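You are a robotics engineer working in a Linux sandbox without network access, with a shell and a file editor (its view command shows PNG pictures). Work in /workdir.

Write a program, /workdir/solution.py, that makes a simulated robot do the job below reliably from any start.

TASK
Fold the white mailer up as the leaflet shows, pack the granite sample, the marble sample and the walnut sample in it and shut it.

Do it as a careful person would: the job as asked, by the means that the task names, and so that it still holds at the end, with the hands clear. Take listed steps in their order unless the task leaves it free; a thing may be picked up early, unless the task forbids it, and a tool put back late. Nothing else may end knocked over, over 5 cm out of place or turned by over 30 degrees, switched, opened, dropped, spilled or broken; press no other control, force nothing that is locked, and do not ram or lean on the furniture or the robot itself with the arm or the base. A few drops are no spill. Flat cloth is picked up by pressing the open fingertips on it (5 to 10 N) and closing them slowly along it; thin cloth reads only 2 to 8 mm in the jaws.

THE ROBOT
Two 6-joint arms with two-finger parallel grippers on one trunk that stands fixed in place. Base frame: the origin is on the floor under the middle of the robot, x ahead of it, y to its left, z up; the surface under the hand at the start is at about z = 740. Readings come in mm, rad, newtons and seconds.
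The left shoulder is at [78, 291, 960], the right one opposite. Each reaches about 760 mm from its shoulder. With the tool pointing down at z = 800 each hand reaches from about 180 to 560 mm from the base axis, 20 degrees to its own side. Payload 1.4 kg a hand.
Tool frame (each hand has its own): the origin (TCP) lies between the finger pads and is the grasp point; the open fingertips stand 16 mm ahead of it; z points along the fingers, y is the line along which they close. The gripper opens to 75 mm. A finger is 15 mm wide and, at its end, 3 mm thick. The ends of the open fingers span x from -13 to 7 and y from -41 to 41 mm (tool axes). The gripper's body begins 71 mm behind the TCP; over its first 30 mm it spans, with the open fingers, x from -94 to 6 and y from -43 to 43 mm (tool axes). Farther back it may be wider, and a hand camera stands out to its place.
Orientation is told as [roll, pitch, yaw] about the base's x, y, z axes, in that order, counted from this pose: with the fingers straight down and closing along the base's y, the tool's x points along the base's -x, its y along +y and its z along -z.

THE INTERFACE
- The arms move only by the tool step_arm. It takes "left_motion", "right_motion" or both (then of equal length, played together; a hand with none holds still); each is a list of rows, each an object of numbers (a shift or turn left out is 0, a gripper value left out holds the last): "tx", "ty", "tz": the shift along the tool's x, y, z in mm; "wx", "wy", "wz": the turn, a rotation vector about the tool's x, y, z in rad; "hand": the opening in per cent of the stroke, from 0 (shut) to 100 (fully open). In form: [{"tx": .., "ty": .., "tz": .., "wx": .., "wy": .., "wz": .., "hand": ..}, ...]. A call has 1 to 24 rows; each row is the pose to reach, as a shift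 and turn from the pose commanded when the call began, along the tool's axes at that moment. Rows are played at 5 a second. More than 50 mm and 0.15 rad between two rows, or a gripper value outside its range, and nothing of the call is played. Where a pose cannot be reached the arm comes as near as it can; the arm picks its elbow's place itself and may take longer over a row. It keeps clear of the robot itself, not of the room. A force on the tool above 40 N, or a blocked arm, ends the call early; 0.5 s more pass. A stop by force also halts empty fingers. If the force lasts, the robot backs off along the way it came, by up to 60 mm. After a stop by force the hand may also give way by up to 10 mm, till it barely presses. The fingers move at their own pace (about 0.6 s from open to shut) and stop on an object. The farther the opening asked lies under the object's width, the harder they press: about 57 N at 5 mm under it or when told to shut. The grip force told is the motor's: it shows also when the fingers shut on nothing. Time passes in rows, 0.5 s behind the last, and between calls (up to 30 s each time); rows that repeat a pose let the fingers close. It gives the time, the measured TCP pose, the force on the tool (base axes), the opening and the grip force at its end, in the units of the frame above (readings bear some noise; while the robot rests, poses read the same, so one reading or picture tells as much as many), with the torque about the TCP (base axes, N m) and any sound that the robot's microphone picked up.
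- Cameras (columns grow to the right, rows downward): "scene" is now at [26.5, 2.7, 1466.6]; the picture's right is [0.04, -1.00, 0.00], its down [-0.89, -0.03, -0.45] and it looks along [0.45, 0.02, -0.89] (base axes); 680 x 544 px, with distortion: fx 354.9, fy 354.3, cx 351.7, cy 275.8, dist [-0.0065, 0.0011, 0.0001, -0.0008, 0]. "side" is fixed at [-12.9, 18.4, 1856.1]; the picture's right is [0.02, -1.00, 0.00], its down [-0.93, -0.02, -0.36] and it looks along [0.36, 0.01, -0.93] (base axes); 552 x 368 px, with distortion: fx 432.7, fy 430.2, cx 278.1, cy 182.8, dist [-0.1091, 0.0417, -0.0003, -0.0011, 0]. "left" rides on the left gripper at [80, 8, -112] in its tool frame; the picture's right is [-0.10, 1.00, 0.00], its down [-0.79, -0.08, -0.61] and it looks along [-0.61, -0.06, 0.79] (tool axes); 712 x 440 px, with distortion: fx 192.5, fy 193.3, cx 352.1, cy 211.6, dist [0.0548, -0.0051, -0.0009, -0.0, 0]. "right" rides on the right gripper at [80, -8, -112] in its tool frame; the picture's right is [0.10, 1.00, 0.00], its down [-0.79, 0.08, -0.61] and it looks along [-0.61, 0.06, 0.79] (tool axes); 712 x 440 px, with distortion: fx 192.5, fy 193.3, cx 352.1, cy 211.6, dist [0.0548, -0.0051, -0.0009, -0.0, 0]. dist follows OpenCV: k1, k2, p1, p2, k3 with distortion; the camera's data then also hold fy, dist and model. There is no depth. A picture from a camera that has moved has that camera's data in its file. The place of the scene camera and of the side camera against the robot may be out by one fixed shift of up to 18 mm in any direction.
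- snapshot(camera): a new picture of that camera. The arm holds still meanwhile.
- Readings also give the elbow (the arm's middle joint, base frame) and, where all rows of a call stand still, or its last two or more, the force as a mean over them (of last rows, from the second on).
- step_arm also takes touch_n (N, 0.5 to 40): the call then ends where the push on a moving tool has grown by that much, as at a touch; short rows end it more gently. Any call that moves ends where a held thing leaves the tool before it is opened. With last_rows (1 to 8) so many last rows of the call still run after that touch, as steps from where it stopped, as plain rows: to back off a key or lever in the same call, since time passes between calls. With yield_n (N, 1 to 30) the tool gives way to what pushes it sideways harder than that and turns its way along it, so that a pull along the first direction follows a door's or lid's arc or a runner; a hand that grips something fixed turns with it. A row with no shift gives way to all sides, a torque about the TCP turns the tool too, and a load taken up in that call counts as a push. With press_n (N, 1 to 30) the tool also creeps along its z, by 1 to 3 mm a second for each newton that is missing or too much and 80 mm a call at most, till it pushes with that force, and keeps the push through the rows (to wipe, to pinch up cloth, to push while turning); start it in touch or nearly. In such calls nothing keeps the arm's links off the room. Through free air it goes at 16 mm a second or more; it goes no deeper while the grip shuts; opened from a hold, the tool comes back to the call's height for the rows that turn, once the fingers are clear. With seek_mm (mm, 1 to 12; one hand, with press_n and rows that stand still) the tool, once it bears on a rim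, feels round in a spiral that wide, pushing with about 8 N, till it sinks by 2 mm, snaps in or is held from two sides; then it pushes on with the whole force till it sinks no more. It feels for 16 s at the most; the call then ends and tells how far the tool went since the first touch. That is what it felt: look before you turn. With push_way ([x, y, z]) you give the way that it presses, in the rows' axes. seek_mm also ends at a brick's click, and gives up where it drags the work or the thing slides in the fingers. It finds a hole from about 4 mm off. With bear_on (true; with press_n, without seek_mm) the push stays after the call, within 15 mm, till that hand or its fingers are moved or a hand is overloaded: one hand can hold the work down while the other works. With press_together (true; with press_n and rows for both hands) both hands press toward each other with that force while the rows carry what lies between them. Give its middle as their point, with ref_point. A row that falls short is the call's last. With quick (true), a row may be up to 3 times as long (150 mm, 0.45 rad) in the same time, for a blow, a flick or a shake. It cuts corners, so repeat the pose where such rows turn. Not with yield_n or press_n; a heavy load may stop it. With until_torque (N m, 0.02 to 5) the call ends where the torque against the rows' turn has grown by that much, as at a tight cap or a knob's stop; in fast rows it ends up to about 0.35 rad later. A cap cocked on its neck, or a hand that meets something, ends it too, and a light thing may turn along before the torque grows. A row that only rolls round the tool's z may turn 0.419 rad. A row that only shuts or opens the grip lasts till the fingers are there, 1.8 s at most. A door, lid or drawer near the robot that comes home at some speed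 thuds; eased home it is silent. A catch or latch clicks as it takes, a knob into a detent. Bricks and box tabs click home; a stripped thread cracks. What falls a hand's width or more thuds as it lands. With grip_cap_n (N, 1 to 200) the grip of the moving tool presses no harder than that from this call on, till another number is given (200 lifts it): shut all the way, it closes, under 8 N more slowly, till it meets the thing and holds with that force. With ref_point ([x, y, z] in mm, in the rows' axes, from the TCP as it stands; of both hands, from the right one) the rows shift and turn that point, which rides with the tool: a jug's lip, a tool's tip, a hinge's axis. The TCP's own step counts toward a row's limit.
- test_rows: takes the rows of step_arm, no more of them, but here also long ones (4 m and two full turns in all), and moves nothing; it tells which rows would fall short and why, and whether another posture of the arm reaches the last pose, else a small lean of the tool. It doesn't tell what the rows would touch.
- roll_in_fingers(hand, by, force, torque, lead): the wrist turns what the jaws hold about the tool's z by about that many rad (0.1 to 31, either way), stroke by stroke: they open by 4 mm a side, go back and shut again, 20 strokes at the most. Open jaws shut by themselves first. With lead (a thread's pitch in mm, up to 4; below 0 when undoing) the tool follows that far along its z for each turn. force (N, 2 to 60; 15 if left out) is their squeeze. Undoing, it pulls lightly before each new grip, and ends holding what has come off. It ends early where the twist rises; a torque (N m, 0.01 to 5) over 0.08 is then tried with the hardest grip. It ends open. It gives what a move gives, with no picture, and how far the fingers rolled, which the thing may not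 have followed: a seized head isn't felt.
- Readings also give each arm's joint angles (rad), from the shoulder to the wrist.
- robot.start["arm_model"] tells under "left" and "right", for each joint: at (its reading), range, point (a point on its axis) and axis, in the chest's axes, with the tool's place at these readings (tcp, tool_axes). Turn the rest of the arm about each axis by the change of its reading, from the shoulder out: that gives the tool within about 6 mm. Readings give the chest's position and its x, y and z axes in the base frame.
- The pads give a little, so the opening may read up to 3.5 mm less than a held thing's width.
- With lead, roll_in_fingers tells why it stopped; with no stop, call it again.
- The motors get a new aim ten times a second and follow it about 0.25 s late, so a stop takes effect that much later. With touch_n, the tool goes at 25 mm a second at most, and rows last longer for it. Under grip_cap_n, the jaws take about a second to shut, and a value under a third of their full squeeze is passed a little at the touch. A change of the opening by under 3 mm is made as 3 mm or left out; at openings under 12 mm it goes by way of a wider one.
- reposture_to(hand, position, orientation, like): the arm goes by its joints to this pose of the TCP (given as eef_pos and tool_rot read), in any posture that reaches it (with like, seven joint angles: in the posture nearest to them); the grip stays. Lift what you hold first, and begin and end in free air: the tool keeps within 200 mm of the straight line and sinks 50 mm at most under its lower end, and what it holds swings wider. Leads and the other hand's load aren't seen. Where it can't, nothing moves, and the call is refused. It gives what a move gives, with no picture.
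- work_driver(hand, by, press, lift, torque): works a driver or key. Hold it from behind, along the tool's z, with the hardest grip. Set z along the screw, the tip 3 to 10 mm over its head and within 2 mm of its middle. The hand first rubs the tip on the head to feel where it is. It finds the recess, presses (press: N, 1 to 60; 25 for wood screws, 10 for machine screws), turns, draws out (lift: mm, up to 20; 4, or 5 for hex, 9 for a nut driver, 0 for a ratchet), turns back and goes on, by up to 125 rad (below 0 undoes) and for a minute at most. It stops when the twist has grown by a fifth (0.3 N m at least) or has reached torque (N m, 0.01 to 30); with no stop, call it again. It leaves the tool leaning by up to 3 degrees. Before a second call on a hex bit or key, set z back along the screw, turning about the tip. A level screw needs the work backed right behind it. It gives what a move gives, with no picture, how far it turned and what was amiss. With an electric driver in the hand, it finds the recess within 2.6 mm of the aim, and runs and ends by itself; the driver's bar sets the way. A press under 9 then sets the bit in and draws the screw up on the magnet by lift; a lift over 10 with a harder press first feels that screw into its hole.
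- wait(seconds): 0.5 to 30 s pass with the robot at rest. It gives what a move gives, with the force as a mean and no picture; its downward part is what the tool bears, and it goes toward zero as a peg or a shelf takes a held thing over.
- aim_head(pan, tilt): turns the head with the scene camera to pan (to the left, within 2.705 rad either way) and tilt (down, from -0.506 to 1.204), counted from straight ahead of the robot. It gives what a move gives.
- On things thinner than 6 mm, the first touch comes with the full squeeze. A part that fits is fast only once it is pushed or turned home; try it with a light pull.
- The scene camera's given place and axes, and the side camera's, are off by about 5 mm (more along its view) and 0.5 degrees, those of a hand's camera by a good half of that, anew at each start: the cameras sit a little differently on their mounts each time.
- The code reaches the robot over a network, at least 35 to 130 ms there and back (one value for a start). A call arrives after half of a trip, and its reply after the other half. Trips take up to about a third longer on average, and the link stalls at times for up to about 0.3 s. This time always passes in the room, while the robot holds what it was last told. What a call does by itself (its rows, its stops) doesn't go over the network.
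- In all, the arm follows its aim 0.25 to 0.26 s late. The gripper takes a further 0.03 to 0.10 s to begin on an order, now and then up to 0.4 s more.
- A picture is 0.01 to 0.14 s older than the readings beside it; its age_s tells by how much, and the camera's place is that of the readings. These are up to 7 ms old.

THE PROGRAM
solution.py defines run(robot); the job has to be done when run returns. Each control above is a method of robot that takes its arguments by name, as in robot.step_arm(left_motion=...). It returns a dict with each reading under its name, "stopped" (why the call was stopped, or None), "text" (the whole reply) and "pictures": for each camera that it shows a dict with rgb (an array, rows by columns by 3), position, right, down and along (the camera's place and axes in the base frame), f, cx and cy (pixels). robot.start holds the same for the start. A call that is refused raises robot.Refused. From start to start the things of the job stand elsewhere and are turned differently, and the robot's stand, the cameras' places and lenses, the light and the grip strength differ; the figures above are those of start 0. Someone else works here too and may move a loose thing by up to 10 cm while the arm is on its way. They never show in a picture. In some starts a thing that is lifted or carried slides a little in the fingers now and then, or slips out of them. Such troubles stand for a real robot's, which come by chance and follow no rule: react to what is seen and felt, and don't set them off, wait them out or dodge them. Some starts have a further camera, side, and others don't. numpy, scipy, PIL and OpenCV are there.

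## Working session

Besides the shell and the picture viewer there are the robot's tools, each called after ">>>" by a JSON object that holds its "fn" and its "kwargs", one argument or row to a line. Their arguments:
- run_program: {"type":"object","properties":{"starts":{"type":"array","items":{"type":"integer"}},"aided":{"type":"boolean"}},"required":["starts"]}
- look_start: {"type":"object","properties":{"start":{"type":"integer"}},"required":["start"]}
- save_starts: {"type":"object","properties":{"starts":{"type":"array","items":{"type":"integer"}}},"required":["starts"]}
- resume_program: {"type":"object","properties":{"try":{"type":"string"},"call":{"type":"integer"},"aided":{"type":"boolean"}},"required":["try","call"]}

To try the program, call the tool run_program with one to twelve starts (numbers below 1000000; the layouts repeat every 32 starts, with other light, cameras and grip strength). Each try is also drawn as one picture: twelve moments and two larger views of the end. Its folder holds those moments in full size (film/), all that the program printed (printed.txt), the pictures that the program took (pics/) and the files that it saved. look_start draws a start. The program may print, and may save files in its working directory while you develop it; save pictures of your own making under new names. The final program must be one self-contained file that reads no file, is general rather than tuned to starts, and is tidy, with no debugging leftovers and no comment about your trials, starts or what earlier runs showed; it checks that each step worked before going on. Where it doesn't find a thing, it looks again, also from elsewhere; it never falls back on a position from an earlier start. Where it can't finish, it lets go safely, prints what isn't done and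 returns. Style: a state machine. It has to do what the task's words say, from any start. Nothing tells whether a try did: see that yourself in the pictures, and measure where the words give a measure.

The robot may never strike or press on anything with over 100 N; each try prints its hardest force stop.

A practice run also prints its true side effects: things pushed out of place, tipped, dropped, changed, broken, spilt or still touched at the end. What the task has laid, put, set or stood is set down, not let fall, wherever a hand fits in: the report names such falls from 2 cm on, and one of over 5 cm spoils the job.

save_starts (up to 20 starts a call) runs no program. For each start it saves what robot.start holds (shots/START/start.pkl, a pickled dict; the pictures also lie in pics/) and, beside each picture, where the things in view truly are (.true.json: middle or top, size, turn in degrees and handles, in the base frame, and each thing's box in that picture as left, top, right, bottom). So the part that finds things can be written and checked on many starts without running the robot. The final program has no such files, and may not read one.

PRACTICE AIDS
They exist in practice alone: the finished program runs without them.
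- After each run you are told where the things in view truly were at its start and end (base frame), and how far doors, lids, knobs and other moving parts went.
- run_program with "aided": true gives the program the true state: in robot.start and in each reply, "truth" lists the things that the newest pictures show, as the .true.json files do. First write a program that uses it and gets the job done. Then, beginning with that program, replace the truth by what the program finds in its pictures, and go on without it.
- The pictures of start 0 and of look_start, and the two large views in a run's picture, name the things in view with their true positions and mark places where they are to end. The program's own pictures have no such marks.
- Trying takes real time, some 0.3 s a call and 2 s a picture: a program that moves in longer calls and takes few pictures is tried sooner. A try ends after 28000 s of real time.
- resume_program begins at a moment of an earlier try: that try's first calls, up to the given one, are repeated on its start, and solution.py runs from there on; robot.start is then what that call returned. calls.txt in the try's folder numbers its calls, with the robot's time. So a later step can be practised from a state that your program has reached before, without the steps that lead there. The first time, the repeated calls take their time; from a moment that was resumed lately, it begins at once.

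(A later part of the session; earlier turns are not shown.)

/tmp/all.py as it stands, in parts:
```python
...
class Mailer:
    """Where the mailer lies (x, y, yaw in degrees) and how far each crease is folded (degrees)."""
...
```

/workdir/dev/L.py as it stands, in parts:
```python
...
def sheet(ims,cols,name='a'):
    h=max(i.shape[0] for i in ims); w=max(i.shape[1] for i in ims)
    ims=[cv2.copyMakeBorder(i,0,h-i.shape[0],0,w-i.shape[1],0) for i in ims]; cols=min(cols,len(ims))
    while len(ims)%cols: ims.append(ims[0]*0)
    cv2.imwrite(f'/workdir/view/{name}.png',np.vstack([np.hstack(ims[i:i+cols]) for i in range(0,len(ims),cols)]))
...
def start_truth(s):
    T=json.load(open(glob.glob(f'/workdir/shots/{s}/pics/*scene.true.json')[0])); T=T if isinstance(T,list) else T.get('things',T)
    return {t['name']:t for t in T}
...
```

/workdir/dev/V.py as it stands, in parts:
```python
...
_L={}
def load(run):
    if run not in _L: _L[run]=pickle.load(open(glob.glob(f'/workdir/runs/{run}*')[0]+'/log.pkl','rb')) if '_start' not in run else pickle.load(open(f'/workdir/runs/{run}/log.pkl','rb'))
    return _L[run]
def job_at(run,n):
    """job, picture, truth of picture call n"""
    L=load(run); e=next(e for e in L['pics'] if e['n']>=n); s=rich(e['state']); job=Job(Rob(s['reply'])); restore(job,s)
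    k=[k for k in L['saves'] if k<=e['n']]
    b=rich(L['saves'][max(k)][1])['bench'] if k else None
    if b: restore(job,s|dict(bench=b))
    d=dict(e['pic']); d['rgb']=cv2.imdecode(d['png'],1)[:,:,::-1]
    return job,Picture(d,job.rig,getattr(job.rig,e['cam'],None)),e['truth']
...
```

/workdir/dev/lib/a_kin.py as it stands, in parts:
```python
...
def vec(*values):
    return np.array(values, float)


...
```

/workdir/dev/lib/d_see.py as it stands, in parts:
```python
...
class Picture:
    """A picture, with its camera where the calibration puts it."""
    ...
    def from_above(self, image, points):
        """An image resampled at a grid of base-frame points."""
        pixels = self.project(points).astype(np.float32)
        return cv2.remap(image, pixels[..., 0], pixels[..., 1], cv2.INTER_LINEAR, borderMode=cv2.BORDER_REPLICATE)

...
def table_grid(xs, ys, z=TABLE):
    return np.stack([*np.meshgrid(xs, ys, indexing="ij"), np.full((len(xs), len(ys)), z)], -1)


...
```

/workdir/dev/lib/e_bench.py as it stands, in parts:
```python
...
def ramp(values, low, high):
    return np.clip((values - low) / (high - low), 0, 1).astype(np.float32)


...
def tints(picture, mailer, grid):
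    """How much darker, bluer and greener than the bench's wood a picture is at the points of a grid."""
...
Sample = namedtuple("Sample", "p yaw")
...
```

```bash
cd /workdir/dev; cat lib/g_carry.py; cat lib/h_job.py
```

```text
# ---------------------------------------------------------------- sliding things over the bench

PIVOT = vec(0, 60, 0)
OUTLINE = EDGE_PLACE[EDGE_CUT][::4] * [1, 1, 0]
CORNER_SPOTS = [(X, Y, 3.5) for X, Y in both_halves([(92, -112), (150, -95), (227, -42), (227, 42), (150, 95),
                                                     (138, 200), (72, 286)])]


def driven(way, force):
    """The steps of a way, pulling against the friction that pressing with that force brings."""
    return [step._replace(push=0.6 * force * unit(after.p - before.p))
            for before, step, after in zip(way[:1] + way, way, way[1:] + way[-1:])]


def slide(rig, ways, force):
    """Presses fingertips on a thing and draws it along. Each arm's way is a list of steps on the thing's top."""
    rig.move(*[(arm, lifted(way[0], 8)) for arm, way in ways.items()], speed=15)
    rig.settle(*ways, tolerance=1.5)
    rig.move(*[(arm, [lifted(way[0], 4)] * 8) for arm, way in ways.items()], press_n=force)
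    rig.move(*[(arm, [lifted(step, 4) for step in driven(way, force)]) for arm, way in ways.items()],
             speed=50, press_n=force)
    rig.settle(*ways, tolerance=3, press_n=force)
    rig.move(*[(arm, [lifted(way[-1], height) for height in (4, 20, 60)]) for arm, way in ways.items()], speed=15)
    rig.anchor(*ways)


def outline(mailer):
    """Points round the part of the mailer that lies on the bench."""
    turns, shifts = mailer.frames()
    panels = EDGE_PANEL[EDGE_CUT][::4]
    return np.einsum("nij,nj->ni", turns[panels], OUTLINE) + shifts[panels]


def choose_station(bench, mailer):
    """Where the mailer is worked on: lid away from the robot, with bench under the finger that lifts the front wall."""
    x = max(382, bench.front + (143 if mailer.folds["front"] < 45 else 78))
    places = [Mailer(x, y, -90) for y in range(-10, -71, -5)]
    return max(places, key=lambda place: min(bench.room(outline(place)).min(), 25) + place.pose[1] / 10)


def stations_between(corners, spacing):
    """Poses (x, y of the pivot, yaw) along straight legs through the corners."""
    poses = [corners[0]]
    for a, b in zip(corners, corners[1:]):
        count = math.ceil((np.linalg.norm((b - a)[:2]) + 2 * abs(b - a)[2]) / spacing)
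        poses += [a + (b - a) * k / count for k in range(1, count + 1)]
    return np.array(poses)


def swept(poses, points):
    """Base-frame places of points (from the pivot, in the mailer's axes) at each of these poses."""
    turned = np.exp(1j * np.radians(poses[:, 2:])) * (points[:, 0] + 1j * points[:, 1])
    return np.stack([turned.real + poses[:, :1], turned.imag + poses[:, 1:2]], -1)


def plan_route(job):
    """The mailer's poses on its way to the station, turning where there is room for it."""
    mailer, bench = job.mailer, job.bench
    start, goal = (vec(*place.at(*PIVOT)[:2], place.pose[2]) for place in (mailer, job.station))
    points, spin = mailer.local(outline(mailer)) - PIVOT, wrap(goal[2] - start[2])
    samples = vec(*[sample.p[:2] for sample in job.samples.values()]).reshape(-1, 2)

    def cost(corners):
        poses = stations_between(corners, 30)
        rim = swept(poses, points)
        middle = swept(poses, vec(0, 15, 0)[None] - PIVOT)[:, 0]
        harm = (3 * np.maximum(20 - bench.room(rim).min(1), 0) + np.maximum(170 - rim[..., 0].min(1), 0)
                + np.maximum(max(bench.front + 100, 320) - middle[:, 0], 0) + np.maximum(middle[:, 0] - 500, 0) / 2)
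        in_the_way = cdist(samples, rim.reshape(-1, 2)).min(1) < 65
        return harm.sum() + 10 * len(poses) + 25 * in_the_way.sum() + 20 * len(corners)

    routes = []
    for end in (start[2] + spin, start[2] + spin - math.copysign(360, spin))[:1 + (abs(spin) > 110)]:
        routes.append([start, vec(*goal[:2], end)])
        for x in range(400, 561, 20) if abs(spin) > 10 else ():
            for y in range(-220, 101, 20):
                routes += [[start, vec(x, y, start[2]), vec(x, y, end), vec(*goal[:2], end)],
                           [start, vec(x, y, (start[2] + end) / 2), vec(*goal[:2], end)]]
    return [Mailer(*(pose[:2] - (turn(EZ, pose[2]) @ PIVOT)[:2]), pose[2], mailer.folds)
            for pose in stations_between(min(routes, key=cost), 8)]


def drag_ways(job, route):
    """For each arm, the steps of a fingertip that rides on the mailer, as far as can be from the other's; or None."""
    def way(arm, spot, places):
        axes = tool_axes((0.1, -0.35 * arm.side, -1), (-0.4, arm.side, 0))
        return [arm.leaned(Step(place.at(*spot), axes), 55) for place in places]

    def usable(arm, steps):
        return all(step.p[0] > job.bench.front + 12 and math.dist(step.p, arm.base) < 570
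                   and arm.reaches(step) and arm.reaches(lifted(step, 55)) for step in steps + driven(steps, 8))

    def runway(spot):
        """How far the fingertip can slip ahead before it drops off the card."""
        ahead = unit(keys[0].local(keys[1].at(*spot)) - spot)
        return 5 * np.cumprod(panel_at(spot + ahead * np.arange(5, 85, 5)[:, None]) >= 0).sum()

    keys, options = [route[round(k)] for k in np.linspace(0, len(route) - 1, 5)], []
    for arm in job.rig.arms:
        if max(job.fold("front"), job.fold("back")) < 15:
            spots = CORNER_SPOTS
        elif job.fold(arm.name + " outer") > 30:
            spots = [(-105 * arm.side, -15, 68)]
        else:
            spots = [(-X * arm.side, Y, 5) for X in (229, 160) for Y in (-30, 30)]
        options.append([spot for spot in spots if usable(arm, way(arm, spot, keys))])
    pairs = [(left, right) for left in options[0] for right in options[1]
             if min((place.at(*left) - place.at(*right))[1] for place in keys) > 190]
    if pairs:
        pair = max(pairs, key=lambda spots: math.dist(*spots) + 2 * min(map(runway, spots)))
        return {arm: way(arm, spot, route) for arm, spot in zip(job.rig.arms, pair)}


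def drag_mailer(job, again):
    """Draws the mailer along its route with both hands, as far as they can go without letting go."""
    route = plan_route(job)
    spins = np.abs([place.pose[2] - route[0].pose[2] for place in route])
    route = route[:(spins <= spins[-1] / math.ceil(spins[-1] / 70 + 1e-6) + 1).sum()]
    while not (ways := drag_ways(job, route)):
        if len(route) < 4:
            raise Trouble("the mailer is out of reach")
        route = route[:len(route) * 2 // 3]
    job.rig.swing(*[(arm, lifted(way[0], 55)) for arm, way in ways.items()])
    job.confirm()
    slide(job.rig, ways, 7 + min(again, 6) / 2)
    job.mailer = route[-1]
    job.stand_back()


# ---------------------------------------------------------------- samples

# Areas (X from, to, Y from, to, in the mailer's axes) where the hands work close over the bench.
WORK_AREAS = (-300, 300, -150, 110), (-190, 190, 110, 320), (0, 290, 170, 310)
SLOTS = dict(zip(SAMPLES, (-51, 0, 51)))


def arm_for(job, sample):
    return job.rig.left if sample.p[1] > job.mailer.pose[1] else job.rig.right


def sample_grip(sample, end, grip, height=0.0):
    """The fingers across a sample, leaning toward one end of it, where the camera is."""
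    along = end * vec(cosd(sample.yaw), sind(sample.yaw), 0)
    return Step(sample.p + along * 8 + EZ * (8 + height), tool_axes(-along * sind(25) - EZ * cosd(25), along), grip)


def end_to_grip(arm, sample):
    """The end from which the arm can take the sample, or None."""
    ends = [end for end in (1, -1)
            if all(arm.reaches(sample_grip(sample, end, 0, height), 0.15) for height in (0, 50))]
    return max(ends, key=lambda end: joint_room(arm.solve(sample_grip(sample, end, 0))), default=None)


def free_room(job, route, points):
    """How far points on the bench are from the mailer's route and from where the hands will work."""
    room = cdist(points[:, :2], np.vstack([outline(place) for place in route[::3] + route[-1:]])[:, :2]).min(1) - 15
    for x in {job.station.pose[0], max(382, job.bench.front + 78)}:
        X, Y, _ = Mailer(x, *job.station.pose[1:]).local(points).T
        for left, right, near, far in WORK_AREAS:
            room = np.minimum(room, np.maximum.reduce([left - X, X - right, near - Y, Y - far]))
    return room


def samples_in_the_way(job):
    route = plan_route(job)
    return [kind for kind, sample in job.samples.items()
            if free_room(job, route, sample.p + SAMPLE_CORNERS @ turn(EZ, sample.yaw).T).min() < 0]


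def parking_place(job, kind, route):
    """A free place, well within reach, that the sample can be drawn to in a straight line; and how good it is."""
    sample, bench = job.samples[kind], job.bench
    arm = arm_for(job, sample)
    places = table_grid(np.arange(350, 600, 10.0), np.arange(200, 471, 10.0) * arm.side).reshape(-1, 3)
    ways = sample.p + (places - sample.p) * np.linspace(0.15, 1, 10)[:, None, None]
    others = vec(job.mailer.origin, *[other.p for name, other in job.samples.items() if name != kind])
    reach = np.linalg.norm(places - arm.base, axis=1)
    lacks = [60 - free_room(job, route, places), 70 - bench.room(ways).min(0), bench.front + 60 - places[:, 0],
             105 - cdist(places, others).min(1), reach - 450,
             75 - cdist(ways.reshape(-1, 3), others).min(1).reshape(10, -1).min(0),
             45 - cdist(ways.reshape(-1, 3), outline(job.mailer)).min(1).reshape(10, -1).min(0)]
    cost = np.maximum(lacks, 0).sum(0) + np.linalg.norm(places - sample.p, axis=1) / 20
    return places[cost.argmin()], cost.min()


def approach(job, arm, kind, hover):
    """Brings the hand over a sample, and looks at it from there till it lies where it is thought to."""
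    for _ in range(3):
        before = job.samples[kind]
        job.rig.swing((arm, hover(before)))
        sample, sure = locate_sample([job.rig.picture(arm)], job.mailer, kind, before.p, 36)
        if sure < 0.35:
            break
        job.samples[kind] = sample
        if np.linalg.norm(sample.p - before.p) < 5 and abs(wrap(2 * (sample.yaw - before.yaw))) < 20:
            return sample
    del job.samples[kind]
    raise Trouble(f"the {kind} sample is not where it was")


def draw_sample(job, kind, place):
    """Draws a sample to a place with the fingertips on its top."""
    arm = arm_for(job, job.samples[kind])

    def way_from(sample):
        line = np.linspace(sample.p, place, math.ceil(np.linalg.norm(place - sample.p) / 8) + 2) + 19 * EZ
        for roll in (0, 45, -45, 90, -90, 110, -110):
            upright = [Step(p, tool_axes(-EZ, turn(EZ, roll) @ (arm.base - p))) for p in line]
            way = [arm.leaned(step, 55) for step in driven(upright, 8)]
            free = [step._replace(push=np.zeros(3)) for step in way]
            in_view = (free[0].p + free[0].R @ vec(80, 0, -128))[0] > 340 - 0.8 * sample.p[0]
            ends = [free[0], lifted(free[0], 55), lifted(free[-1], 55)]
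            if in_view and all(arm.reaches(step, 0.03) for step in way + ends):
                return free
        raise Trouble(f"the {kind} sample is out of reach")

    sample = approach(job, arm, kind, lambda seen: lifted(way_from(seen)[0], 55))
    slide(job.rig, {arm: way_from(sample)}, 8)
    job.samples[kind] = sample._replace(p=place)
    job.samples[kind], sure = locate_sample([job.rig.picture(arm)], job.mailer, kind, place, 50)
    if sure < 0.35:
        del job.samples[kind]


def clear_bench(job, again):
    """Draws one of the samples out of the way."""
    route = plan_route(job)
    choices = {kind: parking_place(job, kind, route) for kind in samples_in_the_way(job)}
    kind = min(choices, key=lambda name: choices[name][1])
    draw_sample(job, kind, choices[kind][0])
    job.stand_back()


def pack_sample(job, kind, again):
    """Sets a sample down in its third of the box; one that can't be gripped where it lies is drawn nearer first."""
    rig, arm = job.rig, arm_for(job, job.samples[kind])
    end = end_to_grip(arm, job.samples[kind])
    if end is None:
        draw_sample(job, kind, parking_place(job, kind, [job.mailer])[0])
        return job.stand_back()
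    facing = sample_grip(job.samples[kind], end, 0).R[:, 0]

    def taking(sample, grip, height=0.0):
        return sample_grip(sample, np.sign(facing @ turn(EZ, sample.yaw) @ EX), grip, height)

    def setting(X, Y, grip, height=0.0):
        return sample_grip(Sample(job.mailer.at(X, Y, 3), job.mailer.pose[2] + 90), -1, grip, height)

    sample = approach(job, arm, kind, lambda seen: taking(seen, 75, 50))
    rig.move((arm, taking(sample, 68, 18)), speed=12)
    rig.settle(arm)
    rig.move((arm, taking(sample, 68)), speed=6)
    rig.settle(arm)
    rig.move((arm, [taking(sample, 0)] * 5), grip_cap_n=200)
    del job.samples[kind]
    if not 39 < arm.gap < 48:
        raise Trouble(f"the {kind} sample is not in the fingers")
    rig.carrying, slot, beside = True, SLOTS[kind], -220 * arm.side
    rig.move((arm, taking(sample, 0, 42)), speed=12)
    rig.swing((arm, setting(beside, -15, 0, 42)))
    rig.move((arm, [setting(beside, -15, 0, 85), setting(slot, -10, 0, 85)]), speed=18)
    job.confirm()
    rig.move((arm, [setting(slot, 4, 0, 70), setting(slot, 4, 0, 26)]), speed=12)
    rig.settle(arm)
    rig.move((arm, [setting(slot, 4, 0), setting(slot, 4, 0)._replace(push=-4 * EZ)]), speed=4)
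    if not 39 < arm.gap < 48:
        raise Trouble(f"the {kind} sample has left the fingers")
    rig.carrying = False
    rig.move((arm, [setting(slot, 4, 52)] * 3 + [setting(slot, 4, 52, 25), setting(slot, -10, 52, 80)]), speed=10)
    if locate_sample([rig.picture(arm), rig.picture()], job.mailer, kind, job.mailer.at(slot, 4, 3), 20)[1] > 0.25:
        job.packed[kind] = vec(slot, 4, 3)
    rig.move((arm, setting(beside, -15, 52, 90)))
    job.stand_back()


# ---------------------------------------------------------------- the job

# Poses (place, pointing, camera, in a hand's axes) like those of the work, from which the arms are calibrated.
CALIBRATION_POSES = [((235, -50, 130), (-0.3, 0.15, -1), (1, -0.7, 0)), ((70, -15, 80), HOLDING, OUTWARD),
                     ((240, -10, 65), (-0.19, 0, -1), FORWARD), ((70, 130, 80), (-0.3, 0.3, -1), (1, -0.7, 0)),
                     ((175, 100, 70), (-0.9, 0.05, -0.44), FORWARD), ((105, -12, 70), (0, 0.5, -1), FORWARD),
                     ((160, -40, 65), *ear_pose(15)), ((50, 18, 70), (-0.55, 0, -1), FORWARD),
                     ((200, 10, 100), (-0.87, 0.4, -0.58), (-0.5, -0.87, 0)), ((80, -115, 65), (-0.3, 0.25, -1), OUTWARD)]


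class Job:
    """What is known of the bench, the mailer and the samples, and the looks that keep it up to date."""

    def __init__(self, robot):
        self.rig, self.calibration = Rig(robot), Calibration()
        self.left, self.right = self.hands = [Hand(self, arm) for arm in self.rig.arms]
        self.station = Mailer(382, -10, -90)
        self.mailer = self.bench = None
        self.samples, self.packed = {}, {}
        self.tries, self.clicks, self.finished = Counter(), Counter(), set()

    def fold(self, name):
        return self.mailer.folds[name]

    def expect(self, folds):
        self.mailer.folds.update(folds)

    def missing(self):
        return [kind for kind in SAMPLES if kind not in self.samples and kind not in self.packed]

    def in_place(self, tolerance):
        return self.mailer.distance_from(self.station) < tolerance or self.fold("lid") > 75

    def stand_back(self):
        self.rig.swing(*[(hand.arm, hand.aside()) for hand in self.hands])

    def stand_wide(self):
        self.rig.swing(*[(arm, Step(vec(215, 430 * arm.side, 915), tool_axes(-EZ, (-1, 0.3 * arm.side, 0))))
                         for arm in self.rig.arms])

    def pictures(self, arms):
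        return [self.rig.picture()] + [self.rig.picture(arm) for arm in arms]

    def look(self, doubts, arms=None):
        """Measures the mailer's place and folds; searches for it if it is not where it was."""
        pictures = self.pictures(self.rig.arms if arms is None else arms)
        seen = self.mailer.changed()
        best = track(pictures, seen, doubts), seen
        if best[0] < 0.7:
            for seen in search_mailer(pictures[0], self.mailer, self.mailer.pose[2] + np.arange(-72, 73, 4))[:3]:
                best = max(best, (track(pictures, seen, doubts), seen), key=lambda pair: pair[0])
        if best[0] < 0.5:
            raise Trouble("the mailer is not seen")
        self.mailer = best[1]
        for hand in self.hands:
            if side_done(self, hand.end):
                self.expect(locked_folds(hand.end))

    def review(self, doubts):
        """Looks at what has come of a step, and again from farther off if the mailer is not made out."""
        try:
            self.look(doubts, None if "calibrate" in self.finished else [])
        except Trouble:
            self.stand_wide()
            self.look(doubts, [])
            self.stand_back()
        self.station = choose_station(self.bench, self.mailer)

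    def confirm(self, *arms):
        """Checks that the mailer is still where the hands are making for."""
        seen = self.mailer.changed()
        share = track(self.pictures(arms), seen, [])
        if share < 0.5 or seen.distance_from(self.mailer) > 8:
            raise Trouble("the mailer has moved")
        if arms:
            self.mailer.pose = seen.pose

    def survey(self, again):
        """Finds the flat blank and maps the bench."""
        self.stand_wide()
        self.rig.take(self.rig.robot.aim_head(pan=(0.0, 0.15, -0.15)[again % 3], tilt=1.1))
        picture = self.rig.picture()
        for blank in search_mailer(picture, self.station, range(-180, 180, 4))[:4]:
            if track([picture], blank, []) > 0.6:
                self.mailer, self.bench = Mailer(*blank.pose), Bench(picture, blank)
                return

    def calibrate(self, count):
        blank, before = Mailer(*self.mailer.pose), len(self.calibration.sightings)
        poses = CALIBRATION_POSES[:count]
        self.calibration.add(self.rig.picture(), blank)
        for pair in zip(poses, poses[1:] + poses[:1]):
            self.rig.swing(*[(hand.arm, hand.step(*pose, mailer=Mailer(382, -10, -90)))
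                             for hand, pose in zip(self.hands, pair)])
            for arm in self.rig.arms:
                self.calibration.add(self.rig.picture(arm), blank)
        self.stand_back()
        seen = blank.changed()
        still = track([self.rig.picture()], seen, []) > 0.6 and seen.distance_from(blank) < 5
        if not still or len(self.calibration.sightings) < before + count:
            self.calibration.forget(blank)
            raise Trouble("the blank was not seen well enough")
        self.mailer = seen

    def find_samples(self, again):
        """Looks for the missing samples from one place after another."""
        for stand in (self.stand_wide, self.stand_back)[::-1 if again % 2 else 1]:
            stand()
            pictures = self.pictures(self.rig.arms)
            for kind in self.missing():
                sample = search_sample(pictures, self.mailer, self.bench, kind)
                if sample and (np.abs(self.mailer.local(sample.p)[:2]) < (100, 60)).all():
                    self.packed[kind] = self.mailer.local(sample.p) + 3 * EZ
                elif sample:
                    self.samples[kind] = sample
            if not self.missing():
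                break
        self.stand_back()

    def let_go(self):
        """Sets down what is held, and brings both hands out to their places beside the mailer."""
        rig = self.rig
        for arm in sorted(rig.arms, key=lambda arm: -arm.aim.push[2]):
            if rig.carrying and 39 < arm.gap < 48 and arm.aim.grip == 0:
                with suppress(Trouble):
                    rig.move((arm, lifted(arm.aim, TABLE + 5 - arm.aim.p[2])), speed=5, touch_n=10)
            now = arm.pose()._replace(grip=min(arm.gap + 10, 75))
            back = now.p - 40 * now.R[:, 2]
            up = vec(*back[:2], max(back[2], TABLE + 100))
            out = vec(up[0], arm.side * max(arm.side * (up[1] - self.station.pose[1]), 220) + self.station.pose[1], up[2])
            rig.carrying = False
            for place in (now.p, now.p, back, up, out):
                with suppress(Trouble):
                    rig.move((arm, arm.leaned(now._replace(p=place))), speed=15, grip_cap_n=200)
            rig.anchor(arm)
        self.stand_back()


# ---------------------------------------------------------------- the state machine

# A state: its action (job, earlier tries), whether its goal holds (job, degrees of slack), the folds that have to be
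# measured after it, and how often it may be tried.
State = namedtuple("State", "act holds doubts tries", defaults=((), 5))


def folded(job, slack, wanted):
    return all(job.fold(name) >= angle - slack for name, angle in wanted.items())


def ears_begun(job):
    return any(job.fold(name) > 45 for name in NAMES if "ear" in name)


def ears_of(wall, low, high):
    return [doubt(f"{end} {wall} ear", low, high) for end in ("left", "right")]


def ears_state(end):
    ears = f"{end} front ear", f"{end} back ear"
    return State(lambda job, again: fold_ears(getattr(job, end), again),
                 lambda job, slack: folded(job, slack, dict.fromkeys(ears, EAR_WANTED)) or side_done(job, end + " "),
                 [doubt("front", 65, 110), doubt("back", 65, 100)] + [doubt(ear, -60, 120) for ear in ears])


def side_state(end):
    return State(lambda job, again: roll_side(getattr(job, end), again), lambda job, slack: side_done(job, end + " "),
                 [(side_folds(end + " ", 0), side_folds(end + " ", 90))])


def packing_state(kind):
    return State(lambda job, again: pack_sample(job, kind, again), lambda job, slack: kind in job.packed, tries=8)


def wing_state(end):
    return State(lambda job, again: fold_wing(getattr(job, end), again),
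                 lambda job, slack: folded(job, slack, {end + " wing": 89}) or job.fold("lid") > 75,
                 [doubt("lid", -20, 10), doubt(end + " wing", -10, 115)])


STATES = {
    "survey": State(Job.survey, lambda job, slack: job.mailer is not None),
    "calibrate": State(lambda job, again: job.calibrate(6), lambda job, slack: "calibrate" in job.finished),
    "find samples": State(Job.find_samples, lambda job, slack: not job.missing(), tries=12),
    "clear bench": State(clear_bench, lambda job, slack: slack > 18 or side_done(job, "right ")
                         or not samples_in_the_way(job), tries=12),
    "bring mailer": State(drag_mailer, lambda job, slack: job.in_place(45), tries=12),
    "place mailer": State(drag_mailer, lambda job, slack: job.in_place(11 + slack), tries=10),
    "refine calibration": State(lambda job, again: job.calibrate(10),
                                lambda job, slack: "refine calibration" in job.finished),
    "front wall": State(fold_front_wall, lambda job, slack: folded(job, slack, {"front": 88}) or ears_begun(job),
                        [doubt("front", 0, 110)] + ears_of("front", -75, 10)),
    "lift lid": State(lift_lid, lambda job, slack: job.fold("back") > 25,
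                      [doubt("back", 0, 70), doubt("right wing", 0, 60)]),
    "back wall": State(fold_back_wall, lambda job, slack: folded(job, slack, {"back": 87}) or ears_begun(job),
                       [doubt("back", 40, 105)] + ears_of("back", -75, 10)),
    "left ears": ears_state("left"),
    "right ears": ears_state("right"),
    "square walls": State(square_walls, lambda job, slack: side_done(job, "left ")
                          or "square walls" in job.finished and folded(job, slack, {"front": 87, "back": 87}),
                          [doubt("front", 70, 105), doubt("back", 70, 100)]),
    "left side": side_state("left"),
    "flatten wing": State(flatten_wing, lambda job, slack: job.fold("right wing") < 12 + slack
                          or side_done(job, "right "), [doubt("right wing", -25, 50)]),
    "right side": side_state("right"),
    **{"pack " + kind: packing_state(kind) for kind in SAMPLES},
    "tuck flap": State(fold_tuck_flap, lambda job, slack: folded(job, slack, {"tuck": 55}),
                       [doubt("lid", -20, 10), doubt("tuck", -10, 90)]),
    "left wing": wing_state("left"),
    "right wing": wing_state("right"),
    "shut lid": State(shut_lid, lambda job, slack: job.fold("lid") > 81, [doubt("lid", -10, 92)]),
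}


def next_state(job, last):
    """The first state whose goal does not hold. Goals are eased for states that are past or often tried."""
    order = list(STATES)
    for name, state in STATES.items():
        slack = 2 * max(job.tries[name] - 1, 0) + 3 * (order.index(name) < order.index(last))
        if not state.holds(job, slack):
            return name
    return None


def perform(job, name):
    """Carries out a state's action, lets go if it goes wrong, and looks at what came of it."""
    state, errors = STATES[name], (Trouble, job.rig.robot.Refused)
    job.tries[name] += 1
    try:
        state.act(job, job.tries[name] - 1)
        job.finished.add(name)
    except errors as trouble:
        print(f"{name}: {trouble}")
        job.let_go()
    job.rig.anchor(*[arm for arm in job.rig.arms if arm.adrift])
    if job.mailer:
        job.review(state.doubts)


def run(robot):
    job, name = Job(robot), "survey"
    try:
        while name and job.tries[name] < STATES[name].tries:
            perform(job, name)
            name = next_state(job, name)
    except (Trouble, robot.Refused) as trouble:
        print(f"{name}: {trouble}")
    if name:
        print("Not done:", ", ".join(list(STATES)[list(STATES).index(name):]))
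```

```bash
cd /workdir/dev; sed -n 1,75p lib/d_see.py; ls ../runs | tail -30; ls ../runs/055_start9
```

```text
# ---------------------------------------------------------------- pictures

HEAD_SPREAD = vec(12, 12, 12, 0.01, 0.01, 0.01)


class Picture:
    """A picture, with its camera where the calibration puts it."""

    def __init__(self, data, rig, arm=None):
        self.rgb, self.arm = np.ascontiguousarray(data["rgb"]), arm
        self.focus, self.centre = vec(data["f"], data.get("fy", data["f"])), vec(data["cx"], data["cy"])
        self.lens = vec(*data.get("dist", [0.0] * 5))
        self.given = vec(*data["position"]), vec(data["right"], data["down"], data["along"]).T
        self.terms, self.spread = (arm.terms, ARM_SPREAD) if arm else (rig.head_terms, HEAD_SPREAD)
        self.joints, self.strain = (arm.joints, np.linalg.norm(arm.aim.push)) if arm else (None, 0.0)
        spheres = [[part[:-3] if other is arm else part for part in other.spheres()] for other in rig.arms]
        self.spheres = [np.concatenate(parts) for parts in zip(*spheres)]
        self.logs = cv2.GaussianBlur(np.log(self.rgb.astype(np.float32) + 8), (0, 0), 0.7)
        self.white, self.bright = 1.3 * self.logs[..., 2] - self.logs[..., 0], self.logs[..., 2]
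        self.place, self.axes = self.camera()

    def camera(self):
        place, axes = self.given
        if not self.arm:
            return place + self.terms[:3], axes @ rot(self.terms[3:])
        p, R = forward(self.arm.side, self.joints)[:2]
        true_p, true_R = self.arm.true_tcp(self.joints)
        return true_p + true_R @ ((place - p) @ R + self.terms[24:27]), true_R @ rot(self.terms[27:]) @ R.T @ axes

    def project(self, points):
        d = (points - self.place) @ self.axes
        depth = np.maximum(d[..., 2], 1)
        x, y = d[..., 0] / depth, d[..., 1] / depth
        k1, k2, p1, p2, k3 = self.lens
        r2 = np.minimum(x * x + y * y, 6)
        grow = 1 + r2 * (k1 + r2 * (k2 + r2 * k3))
        bent = np.stack([x * grow + 2 * p1 * x * y + p2 * (r2 + 2 * x * x),
                         y * grow + p1 * (r2 + 2 * y * y) + 2 * p2 * x * y], -1)
        return bent * self.focus + self.centre

    def framed(self, points):
        pixels = self.project(points)
        inside = (pixels > 3).all(-1) & (pixels < vec(*self.rgb.shape[1::-1]) - 4).all(-1)
        return inside & ((points - self.place) @ self.axes[:, 2] > 30)

    def shows(self, points):
        """Which points are in the picture and not behind an arm or the robot's platform."""
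        rays = points - self.place
        lengths = np.linalg.norm(rays, axis=-1, keepdims=True)
        centres, radii = self.spheres[0] - self.place, self.spheres[1]
        along = rays / lengths @ centres.T
        behind = ((centres ** 2).sum(1) - along ** 2 < radii ** 2) & (along > 0) & (along < lengths)
        at_platform = self.place[2] + rays[..., 2] * max(168 - self.place[0], 0) / np.maximum(rays[..., 0], 1)
        return self.framed(points) & ~behind.any(-1) & (points[..., 0] > 168) & (at_platform > 856 * (self.place[0] < 168))

    def look_up(self, image, pixels):
        return map_coordinates(image, [pixels[..., 1], pixels[..., 0]], order=1, mode="nearest")

    def from_above(self, image, points):
        """An image resampled at a grid of base-frame points."""
        pixels = self.project(points).astype(np.float32)
        return cv2.remap(image, pixels[..., 0], pixels[..., 1], cv2.INTER_LINEAR, borderMode=cv2.BORDER_REPLICATE)

    def across(self, points, outward, along):
        """For edge points: their pixels, the edge's normal there, and the pixels gained along it for each mm moved."""
        pixels = self.project(points)
        slopes = np.stack([self.project(points + 0.1 * axis) - pixels for axis in np.eye(3)], -1) * 10
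        way = np.einsum("nij,nj->ni", slopes, along)
        normals = way[:, ::-1] * [1, -1] / (np.linalg.norm(way, axis=1, keepdims=True) + 1e-9)
        gains = np.einsum("ni,nij->nj", normals, slopes)
        signs = np.sign((gains * outward).sum(1))[:, None]
        return pixels, normals * signs, gains * signs

044_start0
045_start0
046_start0
047_start0
048_start0
049_start0
050_start0
051_start0
052_start0
052_start1
052_start4
052_start9
053_start0
054_start0
055_start0
055_start1
055_start13
055_start15
055_start20
055_start21
055_start6
055_start9
056_start13
057_start13
058_start13
059_start13
060_start13
061_start13
062_start13
063_start13
calls.txt
film
film.png
log.pkl
log.txt
pics
printed.txt
solution.py
```

```bash
cd /workdir/dev; cat > /tmp/a.py <<'E'
exec(open('/workdir/dev/V.py').read())
names=Counter()
for s in range(22):
    names.update(start_truth(s).keys())
print(names)
job,p,T=job_at('055_start9',729)
print(type(T)); print([t for t in (T if isinstance(T,list) else T.values()) if 'sample' in str(t)][:3])
L=load('055_start9'); print(len(L['pics']), L['pics'][5].keys())
E
python3 /tmp/a.py; cat lib/x_dev.py | sed -n 1,108p
```

```text
Counter({'white mailer': 22, 'granite sample': 22, 'white mailer inside': 22, 'marble sample': 22, 'walnut sample': 22, 'white mailer back wall': 22, 'white mailer right front ear': 20, 'white mailer right outer wall': 19, 'white mailer front wall': 19, 'white mailer left outer wall': 19, 'white mailer right wall top': 18, 'white mailer left front ear': 18, 'white mailer left wall top': 17, 'white mailer right inner wall': 16, 'white mailer right back ear': 16, 'white mailer left inner wall': 15, 'white mailer left back ear': 11, 'white mailer lid': 10, 'white mailer right lid wing': 8, 'white mailer left lid wing':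 8, 'white mailer tuck flap': 6})
<class 'dict'>
[{'name': 'granite sample', 'centre': [372.0, 24.0, 752.0], 'size': [44.0, 80.0, 18.0], 'yaw': 94.0, 'tilt': 0, 'foot_top_z': [743.0, 761.0]}, {'name': 'marble sample', 'centre': [498.0, 313.0, 749.0], 'size': [44.0, 80.0, 18.0], 'yaw': -99.0, 'tilt': 0, 'foot_top_z': [740.0, 758.0]}, {'name': 'walnut sample', 'centre': [494.0, -408.0, 749.0], 'size': [44.0, 80.0, 18.0], 'yaw': 75.0, 'tilt': 0, 'foot_top_z': [740.0, 758.0]}]
296 dict_keys(['cam', 'pic', 'n', 'state', 'truth'])


import base64, sys, pickle, time, zlib, traceback
np.set_printoptions(precision=1,suppress=True,linewidth=200)
TN={'front wall':'front','back wall':'back','lid':'lid','tuck flap':'tuck'}
for e in('left ','right '): TN.update({e+'front ear':e+'front ear',e+'back ear':e+'back ear',e+'outer wall':e+'outer',e+'wall top':e+'top',e+'inner wall':e+'inner',e+'lid wing':e+'wing'})
def short(n): return ''.join(w[0] for w in n.split()) if ' ' in n else n
RESUME=None; STOP=None; PICS=[]; SAVES={}; D=type('D',(),dict(n=0,truth={},job=None,clock=0,t0=time.time()))
def say(*a):
    with open('log.txt','a') as f: print(f'[{D.n}]',*a,file=f)
class Proxy:
    def __init__(s,r,start): s.r=r; s.start=start; s.Refused=r.Refused
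    def __getattr__(s,k):
        def call(**kw):
            D.n+=1; r=getattr(s.r,k)(**kw); D.clock=r.get('clock',D.clock)
            if k=='snapshot': D.truth.update({t['name']:t for t in r.get('truth') or []})
            else:
                extra=[l for l in r['text'].split('\n') if l.strip() and (':' not in l or not l.startswith(('left_','right_','left joints','right joints','clock','chest','head','stops so')))]
                if extra: say('   !',k,str(extra)[:230])
                TRACE.append((D.n,k,{x:r.get(x) for x in r if x.startswith(('left_','right_'))},[(a.aim,a.trim) for a in D.job.rig.arms]))
                if PEEK and D.n>=PEEK[0] and k=='step_arm': peek(r)
            return r
        return call
TRACE=[]; PEEK=None
def peek(r):
    job=D.job; job.rig.take(r); D.truth={}; f=sys._getframe(); where=''
    while f:
        if f.f_code.co_name not in('peek','call','play','move','swing','<listcomp>') and not where: where=f'{f.f_code.co_name}:{f.f_lineno}'
        f=f.f_back
    for c in PEEK[1]: job.rig.picture(getattr(job.rig,c,None))
    h=getattr(job,PEEK[2]); T={TN[k[13:]]:t['now'] for k,t in D.truth.items() if k[13:] in TN}; c=D.truth.get('white mailer')
    say('     ',where,h.place,(h.arm.force@h.axes).round().astype(int),f'g{h.arm.gap:.0f}',*[f'{short(k)}={v:.0f}' for k,v in T.items() if short(k) in PEEK[3].split()],c['centre'][:2]+[c['yaw']] if c else '')
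def plain(v):
    if isinstance(v,Mailer): return ('M',v.pose.tolist(),{k:float(x) for k,x in v.folds.items()})
    if isinstance(v,Step): return ('St',[plain(x) for x in v])
    if isinstance(v,Sample): return ('Sa',v.p.tolist(),float(v.yaw))
    if isinstance(v,np.ndarray): return ('A',v.tolist())
    if isinstance(v,dict): return {k:plain(x) for k,x in v.items()}
    if isinstance(v,(list,tuple)): return ('L',[plain(x) for x in v])
    return v.item() if isinstance(v,np.generic) else v
def rich(v):
    if isinstance(v,dict): return {k:rich(x) for k,x in v.items()}
    if not isinstance(v,tuple): return v
    return {'M':lambda:Mailer(*v[1],v[2]),'St':lambda:Step(*map(rich,v[1])),'Sa':lambda:Sample(vec(*v[1]),v[2]),'A':lambda:np.array(v[1]),'L':lambda:[rich(x) for x in v[1]]}[v[0]]()
def state_of(job,bench=True):
    r=job.rig
    return plain(dict(mailer=job.mailer,station=job.station,samples=job.samples,packed=job.packed,clicks=dict(job.clicks),tries=dict(job.tries),finished=list(job.finished),head=r.head_terms,
        reply={k:v for k,v in r.reply.items() if k not in('pictures','truth')},arms=[dict(terms=a.terms,trim=a.trim,command=a.command,aim=a.aim) for a in r.arms],
        bench=(job.bench.front,np.minimum(job.bench.distances,250).astype(np.uint8).tobytes()) if job.bench and bench else None))
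def restore(job,s):
    for k in('mailer','station','samples','packed'): setattr(job,k,s[k])
    job.clicks=Counter(s.get('clicks',{})); job.tries=Counter(s['tries']); job.finished=set(s['finished']); job.rig.head_terms[:]=s['head']; job.rig.take(s['reply'])
    for a,d in zip(job.rig.arms,s['arms']): a.terms[:]=d['terms']; a.trim=d['trim']; a.command=tuple(d['command']); a.aim=d['aim']
    if s['bench']: job.bench=Bench.__new__(Bench); job.bench.front=s['bench'][0]; job.bench.distances=np.frombuffer(s['bench'][1],np.uint8).reshape(len(MAP_X),-1).astype(np.float32)
def _picture(self,arm=None):
    cam=arm.name if arm else 'scene'; c=self.robot.snapshot(camera=cam)['pictures'][cam]; d=dict(c)
    d['png']=cv2.imencode('.jpg',d.pop('rgb')[:,:,::-1],[cv2.IMWRITE_JPEG_QUALITY,96,cv2.IMWRITE_JPEG_SAMPLING_FACTOR,cv2.IMWRITE_JPEG_SAMPLING_FACTOR_444])[1]
    PICS.append(dict(cam=cam,pic=d,n=D.n,state=state_of(D.job,False),truth=dict(D.truth))); return Picture(c,self,arm)
def report(job):
    m=job.mailer
    if m is None: return ''
    T={TN[k[13:]]:t['now'] for k,t in D.truth.items() if k[13:] in TN and 'now' in t}; c=D.truth.get('white mailer')
    s=f"{m.pose}"+(f"/{vec(*c['centre'][:2],c['yaw'])}" if c else '')
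    for k,v in m.folds.items():
        t=T.get(k,v)
        if max(abs(v),abs(t))>3 and not(k.split()[-1] in('outer','top','inner','ear') and abs(v-90)<3.5 and abs(t-90)<3.5): s+=f' {short(k)}={v:.0f}'+(f'/{t:.0f}' if k in T else '')
    return s
def samples_text(job):
    s=''
    for k in SAMPLES:
        t=D.truth.get(k+' sample'); e=job.samples.get(k)
        s+=f' {k[:3]}='+(f'{vec(*e.p[:2],e.yaw).round()}' if e else f'in{job.packed[k][:2].round()}' if k in job.packed else '?')+(f"/{vec(*t['centre'],(t['yaw']+90)%180).round()}" if t else '')
    return s
def save():
    pickle.dump(dict(pics=PICS,saves=SAVES,trace=[plain(t) for t in TRACE]),open('log.pkl','wb'))
def instrument():
    global perform,track,locate_sample
    Rig.picture=_picture; _perform,_track,_locate,_let=perform,track,locate_sample,Job.let_go
    def perform(job,name):
        SAVES[D.n]=name,state_of(job)
        if name==STOP: raise Trouble('STOP')
        say('>>>',name,job.tries[name] or '',f't={D.clock:.0f} real={time.time()-D.t0:.0f}')
        try: _perform(job,name)
        finally: save()
        say('   =',report(job),samples_text(job) if name.split()[0] in('find','clear','pack') else '')
    def track(pictures,mailer,doubts):
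        old=mailer.changed(); share=_track(pictures,mailer,doubts); d=mailer.distance_from(old)
        if share<.8 or d>3: say(f'   track {len(pictures)} share {share:.2f} moved {d:.1f}',mailer.pose)
        return share
    def locate_sample(pictures,mailer,kind,near,reach=30):
        s,sure=_locate(pictures,mailer,kind,near,reach); t=D.truth.get(kind+' sample')
        if reach!=30: say('   locate',kind,vec(*s.p[:2],s.yaw),f'{sure:.2f}',vec(*t['centre'],(t['yaw']+90)%180) if t else '')
        return s,sure
    def let_go(job):
        say('   TROUBLE',traceback.format_exc().strip().split('\n')[-1],[l.split(', in ')[-1]+l.split(',')[1][5:] for l in traceback.format_exc().split('\n') if ', in ' in l][2:5]); _let(job)
    Job.let_go=let_go
def run(robot):
    instrument(); name='survey'; s=None
    if RESUME: D.n,name,s=pickle.loads(zlib.decompress(base64.b64decode(RESUME))); s=rich(s)
    job=D.job=Job(Proxy(robot,s['reply'] if s else robot.start))
    if s: restore(job,s)
    try:
        if 'begin' in globals(): name=begin(job,name)
        while name and job.tries[name]<STATES[name].tries:
            perform(job,name); name=next_state(job,name)
    except (Trouble,robot.Refused) as t: say('END',t)
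    except Exception: say(traceback.format_exc())
    SAVES[D.n]=name,state_of(job); save(); say('FINISHED' if not name else 'STOPPED at '+name,f't={D.clock:.0f} real={time.time()-D.t0:.0f}'); print('end',name,dict(job.tries-Counter(list(STATES))))
```

```bash
cd /workdir/dev; cat > t_sam.py <<'E'
# builds /tmp/sam.pkl: (run, n, cam, kind, picture, mailer, true sample) for pictures that show a sample
exec(open('/workdir/dev/V.py').read())
import os
out=[]
for run in sorted(os.path.basename(r) for r in glob.glob('/workdir/runs/05[25]_start*')):
    L=load(run); seen=Counter()
    hov={int(l[1:l.index(']')]):l.split()[2] for l in open(f'/workdir/runs/{run}/log.txt') if '   locate ' in l}
    for e in L['pics']:
        if e['n'] in hov or (e['n']+1 in hov and e['cam']!='scene'):
            kind=hov.get(e['n']) or hov[e['n']+1]; t=e['truth'].get(kind+' sample')
            out.append((run,e['n'],e['cam'],kind,t))
    _L.clear()
pickle.dump(out,open('/tmp/sam.pkl','wb')); print(len(out))
E
python3 t_sam.py; grep -h "   locate" ../runs/055_start*/log.txt | awk '{print $3, $0}' | grep -v "^$" | sort | cut -d' ' -f2- | awk '{print}' | grep marble | cut -c1-110
```

```text
123
[39]    locate marble [472. 305.  44.] 0.35 [464. 324. 749.  10.]
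[39]    locate marble [563. 267. 164.] 0.37 [554. 263. 749. 166.]
[41]    locate marble [442. 341.  52.] 0.20 [456. 361. 749.   7.]
[44]    locate marble [506. 316. 168.] 0.53 [498. 313. 749. 171.]
[628]    locate marble [608. 285.  16.] 0.70 [606. 285. 749.  16.]
[632]    locate marble [641. 270. 132.] 0.33 [637. 264. 749. 133.]
[644]    locate marble [410.1  -0.2 116. ] 0.41 [397.  -5. 752.   0.]
[658]    locate marble [459. 365.   4.] 0.59 [456. 361. 749.   7.]
[660]    locate marble [640. 272. 132.] 0.63 [637. 264. 749. 133.]
[674]    locate marble [407.8  -4.3 112. ] 0.42 [391. -16. 752.   1.]
[680]    locate marble [640. 270. 132.] 0.30 [637. 264. 749. 133.]
[723]    locate marble [640. 270. 132.] 0.38 [637. 264. 749. 133.]
[729]    locate marble [506. 346. 144.] 0.68 [504. 340. 749. 141.]
[729]    locate marble [508. 316. 168.] 0.27 [498. 313. 749. 171.]
[735]    locate marble [506. 344. 140.] 0.65 [504. 340. 749. 141.]
[748]    locate marble [505. 419.  48.] 0.70 [546. 415. 749.  50.]
[750]    locate marble [531. 421. 140.] 0.28 [567. 417. 749.  50.]
[752]    locate marble [542. 330. 152.] 0.57 [542. 326. 749. 154.]
[754]    locate marble [542. 330. 152.] 0.58 [542. 326. 749. 154.]
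[756]    locate marble [398.4   6.   88. ] 0.40 [392. -12. 752. 179.]
[759]    locate marble [507. 315. 168.] 0.24 [498. 313. 749. 171.]
[768]    locate marble [394.5  -3.9  60. ] 0.41 [395. -11. 752.   1.]
[780]    locate marble [556. 424.  48.] 0.67 [567. 417. 749.  50.]
[782]    locate marble [556. 426.  48.] 0.72 [567. 417. 749.  50.]
[785]    locate marble [507. 317. 168.] 0.22 [498. 313. 749. 171.]
[796]    locate marble [395.4  -3.6 100. ] 0.37 [396. -21. 752.   1.]
[815]    locate marble [507. 317. 168.] 0.23 [498. 313. 749. 171.]
[841]    locate marble [505. 317. 168.] 0.19 [498. 313. 749. 171.]
[871]    locate marble [507. 315. 168.] 0.23 [498. 313. 749. 171.]
[897]    locate marble [507. 317. 168.] 0.22 [498. 313. 749. 171.]
[927]    locate marble [505. 317. 168.] 0.23 [498. 313. 749. 171.]
```

```bash
cd /workdir/dev; cat > t_sam2.py <<'E'
exec(open('/workdir/dev/V.py').read())
D=pickle.load(open('/tmp/sam.pkl','rb')); out=[]
for run,n,cam,kind,t in D:
    job,p,T=job_at(run,n)
    if len(_L)>1: [_L.pop(k) for k in list(_L) if k!=run]
    out.append((run,n,cam,kind,t,p,job.mailer))
for o in out:
    p=o[5]; p.arm=p.arm and p.arm.name
import copy
rows=[(o[:5],{k:v for k,v in o[5].__dict__.items() if k not in('logs','white','bright')},o[6].pose,o[6].folds) for o in out]
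pickle.dump(rows,open('/tmp/sam2.pkl','wb'))
E
python3 t_sam2.py; ls -la /tmp/sam2.pkl
cat > S.py <<'E'
exec(open('/workdir/dev/V.py').read())
def samples_set():
    for (run,n,cam,kind,t),d,pose,folds in pickle.load(open('/tmp/sam2.pkl','rb')):
        p=Picture.__new__(Picture); p.__dict__.update(d)
        p.logs=cv2.GaussianBlur(np.log(p.rgb.astype(np.float32)+8),(0,0),0.7); p.white,p.bright=1.3*p.logs[...,2]-p.logs[...,0],p.logs[...,2]
        if t: yield run,n,cam,kind,Sample(vec(*t['centre'][:2],t['foot_top_z'][0]),(t['yaw']+90)%180),p,Mailer(*pose,folds)
E
cat > /tmp/a.py <<'E'
exec(open('/workdir/dev/S.py').read())
ims=[]; last=None
for run,n,cam,kind,t,p,m in samples_set():
    if kind!='marble' or cam=='scene' or (run,tuple(t.p.round(-1)))==last: continue
    last=run,tuple(t.p.round(-1))
    o=np.arange(-70,70,1.0); g=table_grid(t.p[0]-o,t.p[1]-o,t.p[2]+18); im=p.from_above(p.rgb,g)[:,:,::-1].copy(); d,b,gr=tints(p,m,g)
    f=lambda v,lo,hi: cv2.applyColorMap((ramp(v,lo,hi)*255).astype(np.uint8),cv2.COLORMAP_JET)
    cv2.putText(im,f'{run[2:3]}.{run[9:]} {n}',(2,12),0,.4,(0,0,255))
    ims.append(np.hstack([im,f(d,-.6,1.0),f(b,-.1,.5),f(gr,-.1,.3)]))
sheet(ims,2); print(len(ims))
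E
python3 /tmp/a.py
```

```text
-rw-r--r-- 1 agent agent 119314156 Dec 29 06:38 /tmp/sam2.pkl
20
```

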